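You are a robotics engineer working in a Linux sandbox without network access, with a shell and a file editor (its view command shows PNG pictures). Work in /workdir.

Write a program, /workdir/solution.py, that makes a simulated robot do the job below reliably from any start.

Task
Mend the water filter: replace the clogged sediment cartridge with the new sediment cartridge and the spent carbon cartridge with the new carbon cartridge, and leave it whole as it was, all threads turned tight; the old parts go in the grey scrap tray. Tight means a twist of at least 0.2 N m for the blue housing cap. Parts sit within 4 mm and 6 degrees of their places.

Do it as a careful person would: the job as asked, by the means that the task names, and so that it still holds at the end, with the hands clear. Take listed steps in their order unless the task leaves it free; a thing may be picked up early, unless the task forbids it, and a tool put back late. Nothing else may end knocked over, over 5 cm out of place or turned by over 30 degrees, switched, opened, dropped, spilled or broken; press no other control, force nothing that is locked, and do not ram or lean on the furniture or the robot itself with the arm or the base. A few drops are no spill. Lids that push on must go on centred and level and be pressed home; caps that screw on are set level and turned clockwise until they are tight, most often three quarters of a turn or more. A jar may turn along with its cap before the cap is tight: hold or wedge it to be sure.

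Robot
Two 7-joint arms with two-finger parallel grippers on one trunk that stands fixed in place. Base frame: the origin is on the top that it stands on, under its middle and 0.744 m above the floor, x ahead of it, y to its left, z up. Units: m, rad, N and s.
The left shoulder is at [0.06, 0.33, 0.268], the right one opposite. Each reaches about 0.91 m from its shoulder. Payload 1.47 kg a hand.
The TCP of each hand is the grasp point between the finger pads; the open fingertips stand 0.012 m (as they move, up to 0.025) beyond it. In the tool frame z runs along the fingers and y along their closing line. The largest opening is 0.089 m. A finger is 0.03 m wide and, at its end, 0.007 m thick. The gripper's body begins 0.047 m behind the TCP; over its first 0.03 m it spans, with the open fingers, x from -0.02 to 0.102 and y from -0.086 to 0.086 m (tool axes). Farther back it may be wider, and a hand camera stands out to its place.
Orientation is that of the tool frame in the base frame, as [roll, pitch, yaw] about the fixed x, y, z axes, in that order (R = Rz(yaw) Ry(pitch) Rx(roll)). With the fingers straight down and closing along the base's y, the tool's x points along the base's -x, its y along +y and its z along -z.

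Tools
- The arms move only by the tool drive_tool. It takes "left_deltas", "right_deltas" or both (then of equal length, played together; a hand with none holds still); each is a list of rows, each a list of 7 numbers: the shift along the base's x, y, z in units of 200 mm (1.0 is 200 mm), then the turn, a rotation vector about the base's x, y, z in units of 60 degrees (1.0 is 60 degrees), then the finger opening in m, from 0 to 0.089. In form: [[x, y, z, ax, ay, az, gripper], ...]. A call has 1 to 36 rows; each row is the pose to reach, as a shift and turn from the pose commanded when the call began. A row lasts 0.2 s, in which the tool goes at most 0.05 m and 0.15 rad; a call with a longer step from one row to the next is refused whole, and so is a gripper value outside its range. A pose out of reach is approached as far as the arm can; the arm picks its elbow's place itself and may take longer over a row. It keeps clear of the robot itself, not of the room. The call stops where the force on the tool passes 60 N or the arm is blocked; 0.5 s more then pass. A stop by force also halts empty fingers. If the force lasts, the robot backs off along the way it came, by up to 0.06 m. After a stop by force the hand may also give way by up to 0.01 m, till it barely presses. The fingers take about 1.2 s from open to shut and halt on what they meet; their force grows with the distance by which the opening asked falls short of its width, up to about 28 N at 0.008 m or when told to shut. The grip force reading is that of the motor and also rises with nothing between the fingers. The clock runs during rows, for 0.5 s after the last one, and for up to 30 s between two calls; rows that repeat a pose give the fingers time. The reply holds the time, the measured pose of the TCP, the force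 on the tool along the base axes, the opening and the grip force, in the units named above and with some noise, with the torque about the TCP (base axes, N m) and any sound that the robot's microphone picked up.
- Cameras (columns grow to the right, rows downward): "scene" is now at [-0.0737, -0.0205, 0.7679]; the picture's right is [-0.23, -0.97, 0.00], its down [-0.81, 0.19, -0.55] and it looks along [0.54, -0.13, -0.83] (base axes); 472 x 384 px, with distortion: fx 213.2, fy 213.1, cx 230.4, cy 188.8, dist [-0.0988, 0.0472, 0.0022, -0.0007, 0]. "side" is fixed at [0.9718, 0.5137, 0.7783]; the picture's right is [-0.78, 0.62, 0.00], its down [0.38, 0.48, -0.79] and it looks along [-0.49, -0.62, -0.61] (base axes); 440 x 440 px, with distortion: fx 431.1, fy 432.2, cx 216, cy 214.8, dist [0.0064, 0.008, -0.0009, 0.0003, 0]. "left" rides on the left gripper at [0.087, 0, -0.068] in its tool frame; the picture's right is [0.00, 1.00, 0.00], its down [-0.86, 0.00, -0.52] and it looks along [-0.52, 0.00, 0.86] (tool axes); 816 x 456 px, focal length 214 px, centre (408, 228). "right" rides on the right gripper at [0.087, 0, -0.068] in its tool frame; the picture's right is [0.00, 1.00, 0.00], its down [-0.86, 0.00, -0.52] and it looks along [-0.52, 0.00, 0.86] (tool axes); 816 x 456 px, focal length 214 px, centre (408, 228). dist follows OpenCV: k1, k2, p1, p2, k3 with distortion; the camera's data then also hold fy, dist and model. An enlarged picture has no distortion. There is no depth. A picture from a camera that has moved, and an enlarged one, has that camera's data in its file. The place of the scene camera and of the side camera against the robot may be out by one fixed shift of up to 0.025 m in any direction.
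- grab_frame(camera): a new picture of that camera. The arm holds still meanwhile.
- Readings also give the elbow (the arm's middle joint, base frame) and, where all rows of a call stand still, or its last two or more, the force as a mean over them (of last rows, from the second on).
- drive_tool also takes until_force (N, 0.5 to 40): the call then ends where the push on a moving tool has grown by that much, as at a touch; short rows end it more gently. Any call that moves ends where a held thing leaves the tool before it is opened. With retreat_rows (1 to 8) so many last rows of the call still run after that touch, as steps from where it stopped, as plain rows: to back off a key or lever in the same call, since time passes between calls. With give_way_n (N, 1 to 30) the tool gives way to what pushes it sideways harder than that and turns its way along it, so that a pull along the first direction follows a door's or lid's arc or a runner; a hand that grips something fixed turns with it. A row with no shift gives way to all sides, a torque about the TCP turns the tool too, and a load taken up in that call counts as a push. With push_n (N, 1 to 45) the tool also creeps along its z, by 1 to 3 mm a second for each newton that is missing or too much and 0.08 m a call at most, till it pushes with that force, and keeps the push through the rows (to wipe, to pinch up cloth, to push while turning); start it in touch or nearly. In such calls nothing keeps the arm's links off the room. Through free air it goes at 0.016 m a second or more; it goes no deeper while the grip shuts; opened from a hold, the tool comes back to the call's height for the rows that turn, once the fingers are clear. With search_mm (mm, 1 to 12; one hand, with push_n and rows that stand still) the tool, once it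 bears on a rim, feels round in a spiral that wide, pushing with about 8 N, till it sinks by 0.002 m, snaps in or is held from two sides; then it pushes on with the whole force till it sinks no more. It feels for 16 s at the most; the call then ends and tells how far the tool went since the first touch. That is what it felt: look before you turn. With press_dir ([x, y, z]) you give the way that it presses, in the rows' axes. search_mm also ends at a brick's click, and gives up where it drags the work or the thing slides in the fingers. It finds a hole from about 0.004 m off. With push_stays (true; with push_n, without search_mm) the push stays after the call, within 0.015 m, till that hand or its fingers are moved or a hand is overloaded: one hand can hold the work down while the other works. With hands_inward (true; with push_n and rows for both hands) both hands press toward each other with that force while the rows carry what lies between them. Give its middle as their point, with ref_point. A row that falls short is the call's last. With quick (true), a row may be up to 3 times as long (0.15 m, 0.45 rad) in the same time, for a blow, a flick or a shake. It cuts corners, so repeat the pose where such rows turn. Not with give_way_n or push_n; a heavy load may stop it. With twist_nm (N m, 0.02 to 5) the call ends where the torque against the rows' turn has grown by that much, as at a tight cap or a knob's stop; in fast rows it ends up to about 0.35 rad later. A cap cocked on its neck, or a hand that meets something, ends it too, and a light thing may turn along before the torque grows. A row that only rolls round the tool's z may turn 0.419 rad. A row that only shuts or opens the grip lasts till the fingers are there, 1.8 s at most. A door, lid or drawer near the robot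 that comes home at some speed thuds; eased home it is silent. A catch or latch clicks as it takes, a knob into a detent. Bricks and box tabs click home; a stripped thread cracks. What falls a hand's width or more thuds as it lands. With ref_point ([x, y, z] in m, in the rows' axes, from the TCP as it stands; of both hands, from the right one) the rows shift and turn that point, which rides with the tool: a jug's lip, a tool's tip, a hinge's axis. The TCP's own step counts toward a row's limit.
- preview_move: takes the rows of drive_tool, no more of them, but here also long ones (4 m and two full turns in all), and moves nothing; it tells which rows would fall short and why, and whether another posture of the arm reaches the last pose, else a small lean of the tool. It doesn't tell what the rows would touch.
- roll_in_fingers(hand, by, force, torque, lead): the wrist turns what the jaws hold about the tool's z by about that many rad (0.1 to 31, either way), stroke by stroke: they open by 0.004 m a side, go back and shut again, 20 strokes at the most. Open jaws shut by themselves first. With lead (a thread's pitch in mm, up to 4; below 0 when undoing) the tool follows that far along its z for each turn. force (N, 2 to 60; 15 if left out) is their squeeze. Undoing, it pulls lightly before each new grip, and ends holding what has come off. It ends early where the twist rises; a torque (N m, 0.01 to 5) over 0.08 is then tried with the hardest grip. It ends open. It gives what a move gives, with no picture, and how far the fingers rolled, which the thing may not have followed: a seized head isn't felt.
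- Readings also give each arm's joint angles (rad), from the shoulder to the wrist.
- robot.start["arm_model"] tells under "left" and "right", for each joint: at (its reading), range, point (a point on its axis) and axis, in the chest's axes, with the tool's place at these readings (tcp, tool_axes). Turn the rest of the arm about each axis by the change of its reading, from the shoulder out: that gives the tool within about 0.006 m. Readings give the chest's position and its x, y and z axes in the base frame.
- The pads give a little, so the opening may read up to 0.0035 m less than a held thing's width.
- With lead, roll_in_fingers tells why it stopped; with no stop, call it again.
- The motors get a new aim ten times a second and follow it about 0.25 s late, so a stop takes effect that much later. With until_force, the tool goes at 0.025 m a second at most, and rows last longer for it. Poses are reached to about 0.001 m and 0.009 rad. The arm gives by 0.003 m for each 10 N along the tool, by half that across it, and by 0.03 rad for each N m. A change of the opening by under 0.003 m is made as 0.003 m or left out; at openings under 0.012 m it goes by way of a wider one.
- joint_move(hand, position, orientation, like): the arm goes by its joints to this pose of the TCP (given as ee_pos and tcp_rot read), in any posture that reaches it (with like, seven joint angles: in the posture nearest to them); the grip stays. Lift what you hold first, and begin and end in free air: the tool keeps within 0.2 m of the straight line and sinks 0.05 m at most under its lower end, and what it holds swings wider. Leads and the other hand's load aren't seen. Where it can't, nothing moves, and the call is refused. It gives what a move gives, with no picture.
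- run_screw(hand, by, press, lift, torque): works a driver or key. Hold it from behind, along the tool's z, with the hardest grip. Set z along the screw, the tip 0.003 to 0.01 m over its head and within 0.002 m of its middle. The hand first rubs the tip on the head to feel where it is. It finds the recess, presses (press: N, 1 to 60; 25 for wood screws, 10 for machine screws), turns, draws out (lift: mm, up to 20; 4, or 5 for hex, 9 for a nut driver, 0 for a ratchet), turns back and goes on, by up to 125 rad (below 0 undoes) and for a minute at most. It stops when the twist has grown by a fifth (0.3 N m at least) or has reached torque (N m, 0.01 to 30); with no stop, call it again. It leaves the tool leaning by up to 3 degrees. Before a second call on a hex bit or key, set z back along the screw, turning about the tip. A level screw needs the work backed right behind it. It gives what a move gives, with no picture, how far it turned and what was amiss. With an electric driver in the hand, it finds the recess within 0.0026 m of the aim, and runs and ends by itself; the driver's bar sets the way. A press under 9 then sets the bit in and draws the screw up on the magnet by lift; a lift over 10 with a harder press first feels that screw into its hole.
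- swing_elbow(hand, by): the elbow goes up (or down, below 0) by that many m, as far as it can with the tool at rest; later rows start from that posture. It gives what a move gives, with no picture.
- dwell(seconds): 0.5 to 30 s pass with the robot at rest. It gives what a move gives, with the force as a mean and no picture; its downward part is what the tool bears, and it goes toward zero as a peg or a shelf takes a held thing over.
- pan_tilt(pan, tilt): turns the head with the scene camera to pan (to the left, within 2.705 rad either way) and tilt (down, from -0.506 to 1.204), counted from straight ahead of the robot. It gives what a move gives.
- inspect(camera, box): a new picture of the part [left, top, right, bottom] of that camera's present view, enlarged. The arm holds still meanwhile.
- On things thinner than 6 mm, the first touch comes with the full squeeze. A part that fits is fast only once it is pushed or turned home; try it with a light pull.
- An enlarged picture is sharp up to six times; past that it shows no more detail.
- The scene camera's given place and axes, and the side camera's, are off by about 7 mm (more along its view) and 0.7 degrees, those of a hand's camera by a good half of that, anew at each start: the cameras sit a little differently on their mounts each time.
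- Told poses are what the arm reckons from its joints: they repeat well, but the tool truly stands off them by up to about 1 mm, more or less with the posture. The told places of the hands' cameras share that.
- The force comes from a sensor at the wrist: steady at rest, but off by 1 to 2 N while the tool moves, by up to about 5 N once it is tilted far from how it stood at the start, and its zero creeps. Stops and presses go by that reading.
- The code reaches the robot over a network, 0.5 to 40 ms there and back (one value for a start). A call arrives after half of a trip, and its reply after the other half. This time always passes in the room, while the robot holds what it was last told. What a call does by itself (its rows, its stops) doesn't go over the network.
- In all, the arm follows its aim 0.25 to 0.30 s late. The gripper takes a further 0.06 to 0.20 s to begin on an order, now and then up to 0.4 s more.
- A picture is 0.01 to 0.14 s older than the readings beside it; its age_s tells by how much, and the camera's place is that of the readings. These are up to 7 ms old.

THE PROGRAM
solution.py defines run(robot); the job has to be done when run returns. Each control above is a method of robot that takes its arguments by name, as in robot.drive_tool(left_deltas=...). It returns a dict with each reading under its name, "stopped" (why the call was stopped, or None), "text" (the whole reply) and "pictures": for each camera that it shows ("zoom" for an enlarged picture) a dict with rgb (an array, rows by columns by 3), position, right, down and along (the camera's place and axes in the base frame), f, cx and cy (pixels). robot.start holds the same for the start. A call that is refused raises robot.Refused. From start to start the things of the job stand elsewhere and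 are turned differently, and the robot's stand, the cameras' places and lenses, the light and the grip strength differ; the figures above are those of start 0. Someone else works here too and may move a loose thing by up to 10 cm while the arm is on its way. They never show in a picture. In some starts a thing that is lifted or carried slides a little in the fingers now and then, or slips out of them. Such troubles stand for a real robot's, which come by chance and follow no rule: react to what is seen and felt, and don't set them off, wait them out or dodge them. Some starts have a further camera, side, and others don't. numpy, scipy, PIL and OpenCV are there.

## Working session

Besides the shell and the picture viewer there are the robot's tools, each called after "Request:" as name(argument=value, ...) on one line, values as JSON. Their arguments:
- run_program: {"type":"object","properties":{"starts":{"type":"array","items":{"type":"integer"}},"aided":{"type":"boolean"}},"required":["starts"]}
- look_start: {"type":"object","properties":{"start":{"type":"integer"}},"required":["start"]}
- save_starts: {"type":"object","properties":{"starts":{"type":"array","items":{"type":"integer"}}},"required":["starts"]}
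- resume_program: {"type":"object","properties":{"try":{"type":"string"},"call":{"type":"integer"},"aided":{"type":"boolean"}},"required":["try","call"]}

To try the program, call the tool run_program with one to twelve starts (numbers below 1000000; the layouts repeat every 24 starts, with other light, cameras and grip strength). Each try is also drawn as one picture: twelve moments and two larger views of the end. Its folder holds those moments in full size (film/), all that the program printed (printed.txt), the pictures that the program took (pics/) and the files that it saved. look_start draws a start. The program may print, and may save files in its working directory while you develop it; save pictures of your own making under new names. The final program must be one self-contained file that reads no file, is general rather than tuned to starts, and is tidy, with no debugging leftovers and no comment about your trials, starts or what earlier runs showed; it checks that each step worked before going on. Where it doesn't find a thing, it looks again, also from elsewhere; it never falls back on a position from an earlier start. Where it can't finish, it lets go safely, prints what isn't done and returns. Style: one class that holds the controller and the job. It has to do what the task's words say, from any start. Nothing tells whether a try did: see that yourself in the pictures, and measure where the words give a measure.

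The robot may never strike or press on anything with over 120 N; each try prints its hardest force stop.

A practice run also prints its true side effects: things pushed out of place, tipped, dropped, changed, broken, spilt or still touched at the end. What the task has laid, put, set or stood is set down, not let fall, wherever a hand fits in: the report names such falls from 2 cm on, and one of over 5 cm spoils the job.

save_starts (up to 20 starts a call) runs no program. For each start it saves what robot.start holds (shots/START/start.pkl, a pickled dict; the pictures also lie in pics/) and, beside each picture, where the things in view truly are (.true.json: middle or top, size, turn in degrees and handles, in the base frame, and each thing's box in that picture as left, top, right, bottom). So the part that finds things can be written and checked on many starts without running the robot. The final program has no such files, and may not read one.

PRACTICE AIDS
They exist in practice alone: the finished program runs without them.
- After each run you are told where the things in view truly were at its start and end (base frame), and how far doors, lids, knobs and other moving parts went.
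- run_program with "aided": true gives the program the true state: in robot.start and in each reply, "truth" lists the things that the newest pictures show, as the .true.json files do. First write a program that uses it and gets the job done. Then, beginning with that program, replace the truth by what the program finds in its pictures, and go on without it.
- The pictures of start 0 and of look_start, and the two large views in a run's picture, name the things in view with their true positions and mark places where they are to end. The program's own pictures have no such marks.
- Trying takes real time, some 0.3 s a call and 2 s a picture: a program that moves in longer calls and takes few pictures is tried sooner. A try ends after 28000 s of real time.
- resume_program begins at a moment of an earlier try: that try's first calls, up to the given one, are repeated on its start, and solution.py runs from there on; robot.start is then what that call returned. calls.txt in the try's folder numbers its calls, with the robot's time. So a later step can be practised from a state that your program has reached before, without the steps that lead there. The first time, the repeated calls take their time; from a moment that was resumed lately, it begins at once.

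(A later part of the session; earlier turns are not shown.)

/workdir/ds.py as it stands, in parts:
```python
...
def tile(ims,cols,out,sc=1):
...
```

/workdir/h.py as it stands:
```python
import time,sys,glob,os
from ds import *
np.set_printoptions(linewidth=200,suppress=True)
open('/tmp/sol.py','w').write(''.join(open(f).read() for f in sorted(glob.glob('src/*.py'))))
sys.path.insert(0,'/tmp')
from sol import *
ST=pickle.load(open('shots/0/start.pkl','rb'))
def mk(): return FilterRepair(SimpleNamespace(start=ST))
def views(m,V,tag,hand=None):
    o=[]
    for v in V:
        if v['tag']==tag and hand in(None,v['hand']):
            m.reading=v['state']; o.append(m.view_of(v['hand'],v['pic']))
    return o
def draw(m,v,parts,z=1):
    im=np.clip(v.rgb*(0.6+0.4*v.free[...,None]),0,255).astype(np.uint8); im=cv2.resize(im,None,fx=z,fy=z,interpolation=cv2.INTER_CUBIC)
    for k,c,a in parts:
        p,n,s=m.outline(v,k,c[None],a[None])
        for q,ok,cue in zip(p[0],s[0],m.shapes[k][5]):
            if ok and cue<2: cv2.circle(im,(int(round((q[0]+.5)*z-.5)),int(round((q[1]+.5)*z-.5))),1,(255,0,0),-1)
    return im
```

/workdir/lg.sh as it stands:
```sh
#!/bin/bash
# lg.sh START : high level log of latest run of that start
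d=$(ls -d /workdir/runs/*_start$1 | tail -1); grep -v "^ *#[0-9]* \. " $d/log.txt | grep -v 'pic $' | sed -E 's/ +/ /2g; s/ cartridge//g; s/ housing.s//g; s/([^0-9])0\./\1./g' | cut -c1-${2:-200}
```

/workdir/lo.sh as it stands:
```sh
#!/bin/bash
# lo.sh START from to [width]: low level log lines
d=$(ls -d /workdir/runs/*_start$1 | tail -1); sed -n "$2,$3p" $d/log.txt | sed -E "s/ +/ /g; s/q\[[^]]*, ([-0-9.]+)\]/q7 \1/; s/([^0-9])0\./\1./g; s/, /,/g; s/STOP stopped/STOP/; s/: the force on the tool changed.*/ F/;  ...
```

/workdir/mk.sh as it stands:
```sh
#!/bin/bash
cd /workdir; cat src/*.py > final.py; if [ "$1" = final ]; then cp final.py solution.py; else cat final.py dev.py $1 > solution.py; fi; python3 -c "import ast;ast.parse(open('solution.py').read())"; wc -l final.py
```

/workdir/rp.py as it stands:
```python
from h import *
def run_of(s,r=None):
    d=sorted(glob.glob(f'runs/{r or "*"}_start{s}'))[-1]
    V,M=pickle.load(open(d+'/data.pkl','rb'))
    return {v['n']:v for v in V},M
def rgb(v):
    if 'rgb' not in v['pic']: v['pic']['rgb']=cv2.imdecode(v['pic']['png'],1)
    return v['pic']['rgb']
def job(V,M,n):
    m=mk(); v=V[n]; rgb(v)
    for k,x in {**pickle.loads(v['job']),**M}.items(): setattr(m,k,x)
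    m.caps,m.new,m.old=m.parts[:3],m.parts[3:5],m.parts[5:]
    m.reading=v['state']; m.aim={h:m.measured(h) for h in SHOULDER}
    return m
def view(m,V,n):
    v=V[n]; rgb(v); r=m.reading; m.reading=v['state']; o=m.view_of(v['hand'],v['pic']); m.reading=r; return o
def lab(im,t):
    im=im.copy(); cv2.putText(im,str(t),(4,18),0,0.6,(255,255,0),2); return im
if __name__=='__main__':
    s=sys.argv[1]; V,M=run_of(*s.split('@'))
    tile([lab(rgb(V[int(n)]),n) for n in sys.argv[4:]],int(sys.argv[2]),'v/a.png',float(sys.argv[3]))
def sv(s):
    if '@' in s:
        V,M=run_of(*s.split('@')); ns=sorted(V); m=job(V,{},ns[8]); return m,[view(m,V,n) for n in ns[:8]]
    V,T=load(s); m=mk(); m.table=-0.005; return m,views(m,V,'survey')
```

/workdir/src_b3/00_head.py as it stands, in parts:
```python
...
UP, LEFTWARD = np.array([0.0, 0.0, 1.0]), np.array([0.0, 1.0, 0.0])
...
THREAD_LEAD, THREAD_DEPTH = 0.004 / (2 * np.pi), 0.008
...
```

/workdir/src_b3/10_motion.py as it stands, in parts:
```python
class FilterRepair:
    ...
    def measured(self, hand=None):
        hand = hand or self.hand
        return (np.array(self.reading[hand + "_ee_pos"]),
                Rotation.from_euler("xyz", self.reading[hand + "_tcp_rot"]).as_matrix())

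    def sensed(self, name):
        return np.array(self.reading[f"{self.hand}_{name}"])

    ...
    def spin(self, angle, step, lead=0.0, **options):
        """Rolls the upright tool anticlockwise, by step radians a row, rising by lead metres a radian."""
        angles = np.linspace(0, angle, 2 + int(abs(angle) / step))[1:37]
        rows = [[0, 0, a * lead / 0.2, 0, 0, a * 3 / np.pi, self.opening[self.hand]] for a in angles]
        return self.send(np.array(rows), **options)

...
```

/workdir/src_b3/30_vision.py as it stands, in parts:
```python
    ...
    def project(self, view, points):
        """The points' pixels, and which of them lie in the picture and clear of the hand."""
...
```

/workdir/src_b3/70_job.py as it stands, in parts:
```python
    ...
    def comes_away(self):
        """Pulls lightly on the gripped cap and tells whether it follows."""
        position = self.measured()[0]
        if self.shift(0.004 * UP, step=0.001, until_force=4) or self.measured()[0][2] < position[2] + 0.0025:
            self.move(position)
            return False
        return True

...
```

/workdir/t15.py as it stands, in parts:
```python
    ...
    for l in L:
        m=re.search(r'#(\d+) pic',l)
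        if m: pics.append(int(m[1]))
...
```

```bash
cd /workdir && grep -n "Trouble" runs/017_start3/log.txt; n=$(grep -n "is stuck" runs/017_start3/log.txt | head -1 | cut -d: -f1); ./lo.sh 3 $((n-12)) $((n+1)); ./lg.sh 3 170 | grep -A22 "the arm was stopped" | tail -n +2 | head -60; grep "in_sight\|search <new carbon" runs/017_start14/log.txt | cut -c1-200 | tail -8
```

```text
51:Trouble: the new sediment cartridge slipped out of the fingers.
319:Trouble: the carbon housing's cap is stuck.
323:Trouble: the arm was stopped: stopped (right hand): the held thing left the tool; the commanded pose is now the measured one.
468:Trouble: the new carbon cartridge does not show in its housing.
514:Trouble: the new carbon cartridge does not show in its housing.
 #234 . r t430.2 p[.5946,-.0598,.2023] q7 -2.07 F[-3.4,.4,.8] T[-.04,-.03,-.08] w.0452 g27.4 ez.49 {uf: 4} STOP in row 5 (right hand) F
 #235 . r t430.9 p[.5946,-.0598,.2023] q7 -2.07 F[-4.4,1.1,1.2] T[-.03,.15,.03] w.0452 g27.4 ez.49 
 = comes_away -> False (.0s)
 #236 . r t432.9 p[.5945,-.0598,.2022] q7 -2.07 F[.0,.2,.2] T[-.03,-.01,-.01] w.06 g.1 ez.49 
 #237 . r t433.7 p[.5965,-.0609,.2022] q7 -2.07 F[.1,.2,.2] T[-.03,.0,.0] w.06 g.1 ez.49 {uf: 4} 
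 #238 . r t436.7 p[.596,-.0608,.2023] q7 2.07 F[.2,.3,.0] T[-.06,.04,-.02] w.06 g.0 ez.51 
 #239 . r t438.4 p[.5952,-.0606,.2024] q7 2.06 F[-3.3,-.8,1.0] T[-.02,.01,.0] w.0452 g27.0 ez.51 
 #240 . r t445.4 p[.5967,-.0611,.2046] q7 -2.07 F[.0,.7,-.1] T[-.01,.0,-.02] w.0452 g26.8 ez.50 
 #241 . r t447.0 p[.5965,-.0612,.2089] q7 -2.07 F[.0,.3,-.5] T[-.06,-.01,-.02] w.0452 g27.1 ez.50 {uf: 4} 
 = comes_away -> True (.0s)
 #242 . r t448.3 p[.5976,-.0622,.2241] q7 -2.08 F[.2,.3,.3] T[-.05,.01,-.01] w.032 g1.2 ez.50 {uf: 7} STOP in row 4 (right hand): the held thing left the tool; the comman
 #243 . r t449.0 p[.5991,-.0598,.2209] q7 -2.08 F[1.1,-.6,15.3] T[.02,.19,-.01] w.0 g22.1 ez.50 
 !! unscrew: the carbon cap is stuck
Trouble: the carbon cap is stuck.
Trouble: the arm was stopped: stopped (right hand): the held thing left the tool; the commanded pose is now the measured one.
> recover
 #247 pic TRUE blue housing[.595, -.06, .159]y-42t0
 = refit_filter -> True [ .5965 -.0604 7.6923] (1.1s)
> open_housing 1
 > unscrew <carbon cap [ .5965 -.0604 .1594] [. . 1.]>
  = refit_filter -> True [ .5964 -.0603 7.6866] (1.2s)
  = refit_filter -> True [ .5959 -.0603 7.6875] (1.4s)
  = comes_away -> False (.0s)
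  = comes_away -> False (.0s)
  = comes_away -> False (.0s)
  = comes_away -> True (.0s)
 > set_down [goal[ .428 -.044 .031],goal[.44 .016 .031],goal[ .416 -.104 .031]..8]
  = carry_to -> [[[ .428 -.044 .074],z[ . . -1.]],.0677] (.1s)
  = lower [[ .428 -.044 .074],z[ . . -1.]] .0200 -> .0015 (.0s)
  #297 pic TRUE blue housing[.429, -.043, .032]y144t0
  = in_sight <carbon cap [ .4287 -.0434 .0326] [-.01 . 1. ]> -> True (.0s)
> scrap_old 1
 > take <spent carbon [ .5951 -.06 .0927] [. . 1.]> [goal[.586 .206 .063],goal[.557 .2 .063],goal[.578 .25 .063]..6]
  = refit_filter -> True [ .5951 -.06 7.6884] (.8s)
  = plan <spent carbon [ .5951 -.06 .0927] [. . 1.]> -> plan(left c1.23 hold([-.0098 . .0623],[ .199 -. -.98 ]) open .072 [[ .5944 -.0574 .1557],z[ .05 -.19 -.98]]) (.3s)
  > pick plan(left c1.23 hold([-.0098 . .0623],[ .199 -. -.98 ]) open .072 [[ .5944 -.0574 .1557],z[ .05 -.19 -.98]]) [V,V]
   = refit_filter -> True [ .5951 -.06 7.6873] (1.2s)
   = search <new carbon cartridge [0.4458 0.3001 0.0724] [ 0.31 -0.42  0.85]> [0.4458 0.3001 0.0724] -> [[0.3522,[0.4459 0.2512 0.0701],[0.3031 0.4329 0.849 ]],[0.3267,[0.4364 0.3041 0.0723],[ 0.4471 
 = in_sight <new carbon cartridge [ 0.5804 -0.0144  0.0916] [0. 0. 1.]> -> False   (0.1s)
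   = search <new carbon cartridge [ 0.5804 -0.0144  0.0916] [0. 0. 1.]> [ 0.5804 -0.0144  0.0916] -> [[0.3271,[0.594  0.0067 0.0997],[-0.2542 -0.3915  0.8844]],[0.3207,[0.5938 0.0066 0.0996],[-0.2558 
   = search <new carbon cartridge [ 0.5804 -0.0144  0.0916] [0. 0. 1.]> -> [[0.3170,[ 0.5765 -0.0087  0.094 ],[ 0.0738 -0.1054  0.9917]],[0.3104,[ 0.5762 -0.0094  0.0928],[ 0.0721 -0.1177  0.9904]],[0
   = search <new carbon cartridge [0.4453 0.3026 0.0749] [ 0.32 -0.45  0.83]> [0.4453 0.3026 0.0749] -> [[0.4033,[0.443  0.2566 0.0723],[0.3455 0.3127 0.8848]],[0.3736,[0.4454 0.26   0.0709],[0.3071 0
   = search <new carbon cartridge [0.443  0.2566 0.0723] [0.35 0.31 0.88]> [0.443  0.2566 0.0723] -> [[0.3959,[0.456  0.3041 0.0725],[ 0.1336 -0.4854  0.864 ]],[0.3913,[0.4577 0.3029 0.0722],[ 0.0944 
   = search <new carbon cartridge [0.456  0.3041 0.0725] [ 0.13 -0.49  0.86]> [0.456  0.3041 0.0725] -> [[0.2819,[0.449  0.312  0.0721],[ 0.2606 -0.5673  0.7812]],[0.2818,[0.448  0.3115 0.0696],[ 0.26
 = in_sight <new carbon cartridge [ 0.5804 -0.0144  0.0916] [0. 0. 1.]> -> True   (0.1s)
```

```bash
cd /workdir && grep -n "pic\|search" runs/017_start11/log.txt | sed -n '30,62p' | cut -c1-60 | tr '\n' ' ' | sed -E 's/ +/ /g'; n=$(grep -n "> unscrew" runs/017_start3/log.txt | tail -1 | cut -d: -f1); echo; ./lo.sh 3 $((n+9)) $((n+45)) | grep -v "g\.[01] "; ./lo.sh 13 425 445 | grep -v "g\.[01] "
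```

```text
143: = search <new sediment cartridge [ 0.5517 -0.2197 0. 146: > pick plan(right c0.00 hold([0. 0. 0.0602],[- 149: #110 pic 168: #127 pic TRUE new sediment[0.623, -0.045, 0.093]y-52t0 171: #130 pic 178: #132 pic 180: #134 pic 181: = search <sediment housing's cap [0.4405 0.0047 0.035 184: > pick plan(right c0.01 hold([0. 0. 0.0428],[- 187: #138 pic 194: !! pick: the sediment housing's cap slipped out of th 202: #149 pic TRUE blue housing[0.359, 0.103, 0.032]y118t180 204: #151 pic 210: #153 pic 212: #155 pic 213: = search <sediment housing's cap [0.441 0.0046 0.036 215: #157 pic 217: #159 pic 218: = search <sediment housing's cap [0.3567 0.1066 0.034 221: > pick plan(right c0.13 hold([0. 0. 0.0428],[- 224: #163 pic 229: !! pick: the fingers missed the sediment housing's ca 236: #171 pic 238: #173 pic 244: #175 pic 246: #177 pic 247: = search <sediment housing's cap [0.3588 0.1038 0.051 250: > pick plan(right c0.05 hold([0. 0. 0.0428],[- 253: #181 pic 258: !! pick: the fingers missed the sediment housing's ca 265: #189 pic 267: #191 pic 273: #193 pic 
 = refit_filter -> True [ .5959 -.0603 7.6875] (1.4s)
 #261 . r t476.6 p[.5954,-.0598,.1993] q7 2.29 F[-2.6,.0,1.6] T[-.05,.24,-.02] w.0447 g27.1 ez.51 
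 #262 . r t478.8 p[.5954,-.0593,.1995] q7 2.02 F[-2.6,1.8,.8] T[-.06,.07,-.51] w.0452 g28.0 ez.51 
 #263 . r t485.5 p[.5962,-.0604,.203] q7 -2.06 F[.0,.0,2.5] T[-.05,.0,-.68] w.0452 g28.0 ez.49 
 #264 . r t487.1 p[.5962,-.0604,.203] q7 -2.06 F[.1,.1,-.2] T[-.02,.0,-.33] w.0452 g27.6 ez.49 {uf: 4} STOP in row 5 (right hand) F
 #265 . r t487.8 p[.5962,-.0604,.203] q7 -2.06 F[-.5,.4,.2] T[-.01,-.04,-.6] w.0452 g27.6 ez.49 
 = comes_away -> False (.0s)
 #269 . r t495.4 p[.5953,-.0599,.2025] q7 2.07 F[.1,.3,.4] T[-.06,.0,-.01] w.0452 g27.3 ez.51 
 #270 . r t502.4 p[.5954,-.0602,.2055] q7 -2.06 F[.2,.8,.8] T[.0,.0,-.69] w.0447 g26.9 ez.50 
 #271 . r t503.9 p[.5954,-.0602,.2055] q7 -2.06 F[-.1,.2,-.3] T[-.03,.01,-.3] w.0447 g26.6 ez.50 {uf: 4} STOP in row 5 (right hand) F
 #272 . r t504.7 p[.5954,-.0602,.2055] q7 -2.06 F[-.3,.3,.2] T[-.01,.01,-.53] w.0447 g26.5 ez.50 
 = comes_away -> False (.0s)
 #276 . r t511.9 p[.5952,-.06,.2026] q7 2.06 F[-.3,.2,.6] T[-.03,-.03,-.01] w.0452 g27.1 ez.51 
 #277 . r t518.9 p[.5949,-.0602,.2055] q7 -2.06 F[1.7,.7,.5] T[-.04,-.03,-.68] w.0447 g27.0 ez.50 
 #278 . r t520.5 p[.5945,-.0602,.2056] q7 -2.07 F[-.3,.2,.1] T[-.05,-.04,-.01] w.0447 g26.8 ez.50 {uf: 4} STOP in row 5 (right hand) F
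 #279 . r t521.3 p[.5953,-.0603,.2055] q7 -2.08 F[-.3,.4,.3] T[-.06,.05,-.02] w.0447 g26.7 ez.50 
 = comes_away -> False (.0s)
 #283 . r t528.5 p[.5954,-.0598,.2023] q7 2.07 F[.0,.3,.6] T[-.06,-.02,-.01] w.0452 g27.5 ez.51 
 #284 . r t535.5 p[.5954,-.0596,.2044] q7 -2.08 F[.1,.3,-.1] T[-.06,.0,-.01] w.0452 g27.9 ez.50 
 #285 . r t537.1 p[.5956,-.0595,.209] q7 -2.08 F[.1,.2,-.5] T[-.05,.01,-.01] w.0452 g27.6 ez.50 {uf: 4} 
 = comes_away -> True (.0s)
 #286 . r t538.5 p[.5957,-.0593,.2246] q7 -2.08 F[-.1,.2,-.4] T[-.04,-.02,-.02] w.0452 g27.5 ez.50 {uf: 7} 
 #287 . r t539.8 p[.5956,-.0594,.2721] q7 -2.11 F[.1,.1,-.3] T[-.04,.02,-.02] w.0452 g27.7 ez.50 
 > set_down [goal[ .428 -.044 .031],goal[.44 .016 .031],goal[ .416 -.104 .031]..8]
 #288 . rJ t540.9 p[.5895,-.0603,.3527] q7 -2.1 F[-.2,.1,.2] T[-.02,-.01,-.02] w.0452 g27.5 ez.53 
 #289 . rJ t543.0 p[.4455,-.0429,.1831] q7 -.82 F[-.2,.2,.0] T[-.05,-.02,-.01] w.0452 g27.6 ez.56 
 #337 . r t688.2 p[.5737,-.1358,.2104] q7 -2.2 F[.6,.8,.1] T[.06,.09,.0] w.0455 g27.4 ez.53 
 = comes_away -> False (.0s)
 #340 . r t693.7 p[.5739,-.1368,.2064] q7 2.18 F[.2,-.2,-.1] T[.03,.04,-.01] w.0605 g.2 ez.54 
 #341 . r t695.5 p[.5741,-.136,.2065] q7 2.18 F[.2,-.4,.3] T[.05,.05,-.01] w.0455 g27.2 ez.54 
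 #342 . r t702.6 p[.574,-.1365,.2097] q7 -2.19 F[.0,-.5,-.3] T[.08,.02,-.01] w.0451 g27.0 ez.53 
 #343 . r t704.2 p[.5739,-.1365,.2137] q7 -2.19 F[-.1,-.6,-.6] T[.09,.01,-.01] w.0451 g26.7 ez.53 {uf: 4} 
 = comes_away -> True (.0s)
 #344 . r t705.6 p[.5735,-.1365,.2289] q7 -2.2 F[.0,-.2,-.6] T[.04,.02,-.01] w.0451 g26.5 ez.54 {uf: 7} 
 #345 . r t706.9 p[.5737,-.1375,.2776] q7 -2.22 F[.4,-.4,-.5] T[.07,.08,-.01] w.0451 g26.7 ez.54 
 > set_down [goal[ .392 -.104 .033],goal[ .38 -.044 .033],goal[ .44 -.14 .033]..8]
 #346 . rJ t708.8 p[.5665,-.1372,.3525] q7 -2.22 F[.0,-.4,-.4] T[.07,.03,.0] w.0451 g26.9 ez.55 
 #347 . rJ t713.6 p[.3976,-.0291,.2593] q7 .72 F[.0,-.2,-.5] T[.02,.01,.0] w.0451 g27.3 ez.56 
 #348 . rJ t714.7 p[.3801,-.0437,.1268] q7 .74 F[.2,-.3,-.4] T[.06,.04,.0] w.0451 g27.2 ez.56 
 = carry_to -> [[[ .38 -.044 .0765],z[ . . -1.]],.0685] (.2s)
 #350 . r t715.5 p[.3799,-.0439,.127] q7 .74 F[.3,-.4,-.4] T[.07,.06,.0] w.0451 g26.3 ez.56 
 #351 . r t717.7 p[.38,-.0441,.0882] q7 .73 F[.4,-.1,-.7] T[.02,.08,.0] w.0451 g26.8 ez.55 {uf: 3.5} 
 #352 . r t720.4 p[.3802,-.0436,.0791] q7 .73 F[.7,-.4,.4] T[.04,.12,.0] w.0451 g27.0 ez.55 {uf: 3.5} STOP in row 11 (right hand) F
 = lower [[ .38 -.044 .0765],z[ . . -1.]] .0200 -> .0026 (.0s)
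```

```bash
cd /workdir && python3 rp.py 11 2 0.9 153 155 157 159
```

```text
(no output)
```

View /workdir/v/a.png

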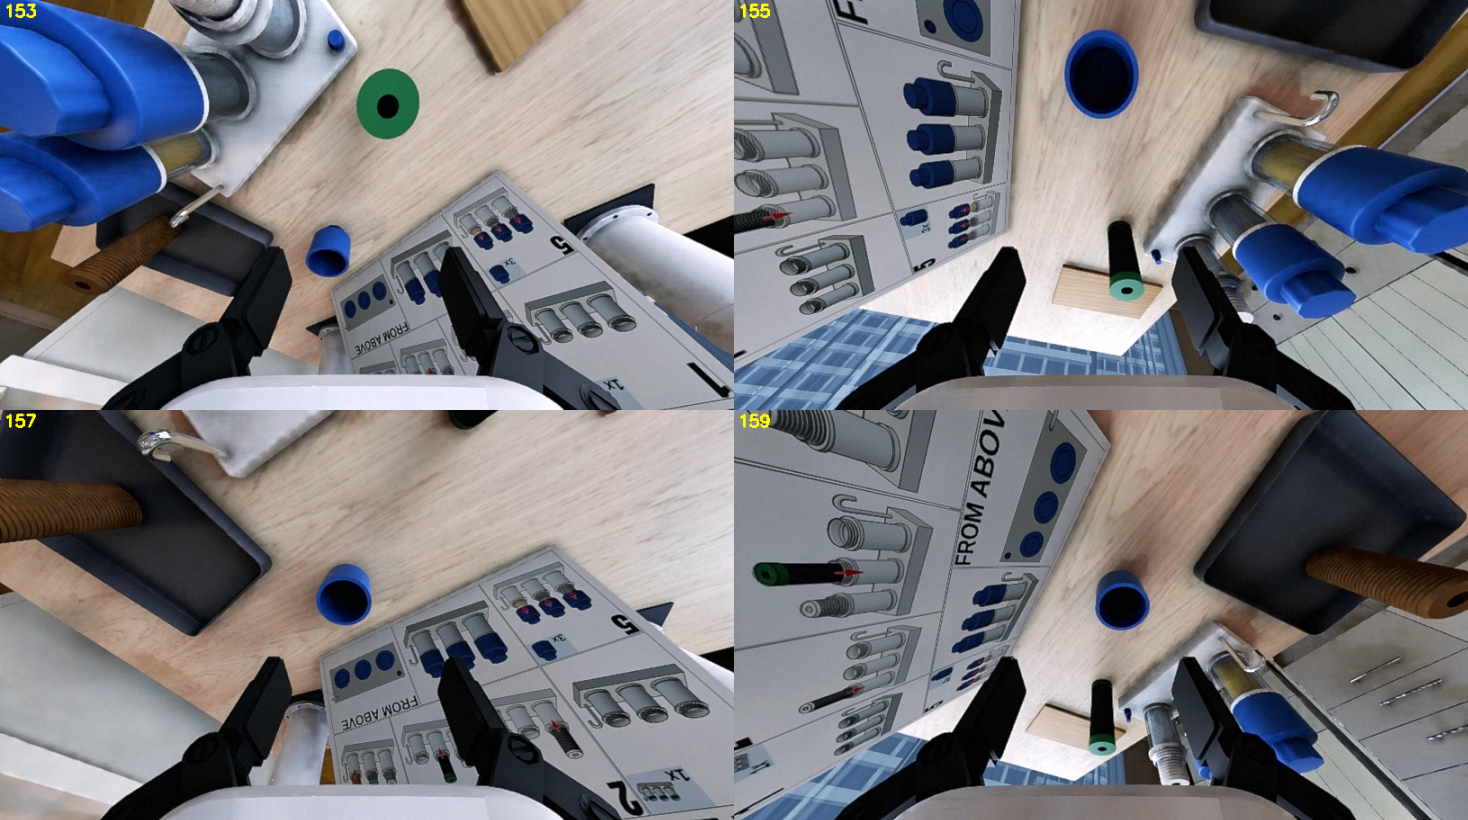

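```bash
cd /workdir && sed -n '112,126p' runs/017_start13/calls.txt | cut -c1-100; cat > e2.py <<'EOF'
def _exp(j):
    j.hand='right'; j.opening['right']=0.0
    def P(t): print('The',t,'q7 %.2f'%j.sensed('joint angles')[6],'z',j.measured()[0][2],j.sensed('ft_force')[2],j.sensed('wrist_torque')[2],(j.reading['stopped'] or '')[:15])
    P('0')
    j.spin(-0.5,0.1,THREAD_LEAD); P('cw')
    j.spin(-1.5,0.1,THREAD_LEAD); P('cw')
    j.spin(-1.0,0.1,THREAD_LEAD); P('cw')
    for i in range(4):
        j.spin(0.85,0.1,THREAD_LEAD,twist_nm=0.3); P('ccw')
    print('The away',j.comes_away()); P('')
EOF
./mk.sh e2.py
```

```text
112 211.0 s drive_tool
113 213.1 s drive_tool
114 214.9 s drive_tool
115 217.1 s drive_tool
116 223.8 s drive_tool
117 225.4 s drive_tool
118 226.1 s drive_tool
119 227.7 s drive_tool
120 228.7 s drive_tool
121 231.6 s drive_tool
122 233.8 s drive_tool
123 240.8 s drive_tool
124 242.3 s drive_tool
125 243.1 s drive_tool
126 244.7 s drive_tool
1571 final.py
```

Request:
resume_program(try="017_start13", call=123, aided=true)

```text
start 13: the program ran to its end; ended at 260 s after 8 calls; force stops 0; side effects: filter cap0 is still touched; picture: runs/018_start13/film.png
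truly, at the start (base frame, m): three stage water filter middle [0.545, -0.039, 0.063], turned 99.0 degrees; new sediment cartridge middle [0.574, -0.298, 0.072], turned 87.0 degrees; new carbon cartridge middle [0.582, -0.519, 0.02], turned 3.0 degrees; resin cartridge middle [0.544, 0.048, 0.096], turned 99.0 degrees; blue housing cap middle [0.574, -0.135, 0.157], turned -93.0 degrees; blue housing cap middle [0.559, -0.044, 0.155], turned 99.0 degrees; blue housing cap middle [0.544, 0.048, 0.155], turned 99.0 degrees; clogged sediment cartridge middle [0.574, -0.135, 0.096], turned 99.0 degrees; spent carbon cartridge middle [0.559, -0.044, 0.096], turned 99.0 degrees; filter scrap top [0.508, 0.244, 0.0], turned 96.0 degrees; water filter leaflet middle [0.18, -0.021, 0.128], turned 92.0 degrees; cartridge board middle [0.524, -0.349, 0.001], turned 94.0 degrees; grey scrap tray middle [0.508, 0.244, 0.012], turned 96.0 degrees
truly, at the end (base frame, m): 
The 0 q7 -2.17 z 0.2101 2.5 -0.63 | The cw q7 -1.71 z 0.2098 3.1 0.01 | The cw q7 -0.24 z 0.2086 3.6 0.02 | The cw q7 0.73 z 0.2081 4.1 0.01 | The ccw q7 -0.10 z 0.2086 3.5 -0.03 | The ccw q7 -0.92 z 0.2091 2.9 -0.03 | The ccw q7 -1.75 z 0.2097 2.7 -0.04 | The ccw q7 -2.58 z 0.21 3.3 -0.03 | The away True | The  q7 -2.58 z 0.2131 -0.9 -0.01 |  sim 260.1 wall 31
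```

```bash
cd /workdir && grep -n -B8 "in_sight <new carbon.*False" runs/017_start14/log.txt runs/017_start3/log.txt | grep "pic" | cut -c1-70; cat > /tmp/z.py <<'EOF'
import sys; sys.path.insert(0,'/workdir')
from rp import *
ims=[]
def crop(s,n,k,c,a):
    V,M=run_of(s,'017'); j=job(V,M,n); v=view(j,V,n); c=np.array(c); a=np.array(a,float)
    im=draw(j,v,[(k,c,a)],4); p=(j.project(v,(c+(0.04*UP if k!='cap' else 0))[None])[0][0]*4).astype(int)
    im=cv2.copyMakeBorder(im,200,200,200,200,0); ims.append(im[p[1]:p[1]+400,p[0]:p[0]+400])
for n in (155,157,159): crop(11,n,'cap',[.359,.103,.032],[0,0,-1])
for n in (132,134,138): crop(11,n,'cap',[.44,.004,.032],[0,0,1])
V,_=run_of(14,'017')
import re
L=open('/workdir/runs/017_start14/log.txt').read(); i=L.index("does not show"); ns=[int(x) for x in re.findall(r'#(\d+) pic',L[:i])][-2:]
for n in ns: crop(14,n,'new carbon cartridge',[.579,-.016,.091],[0,0,1])
tile(ims,4,'v/a.png',1)
EOF
python3 /tmp/z.py
```

```text
runs/017_start14/log.txt-380- #294 pic TRUE new sediment[0.604, -0.097
runs/017_start14/log.txt-382- #296 pic 
runs/017_start14/log.txt-442-   #342 pic 
runs/017_start14/log.txt-446- #344 pic 
runs/017_start14/log.txt-448- #346 pic 
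runs/017_start3/log.txt-462- #354 pic TRUE new carbon c[0.595, -0.061,
runs/017_start3/log.txt-464- #356 pic 
runs/017_start3/log.txt-508- #387 pic 
runs/017_start3/log.txt-510- #389 pic 
```

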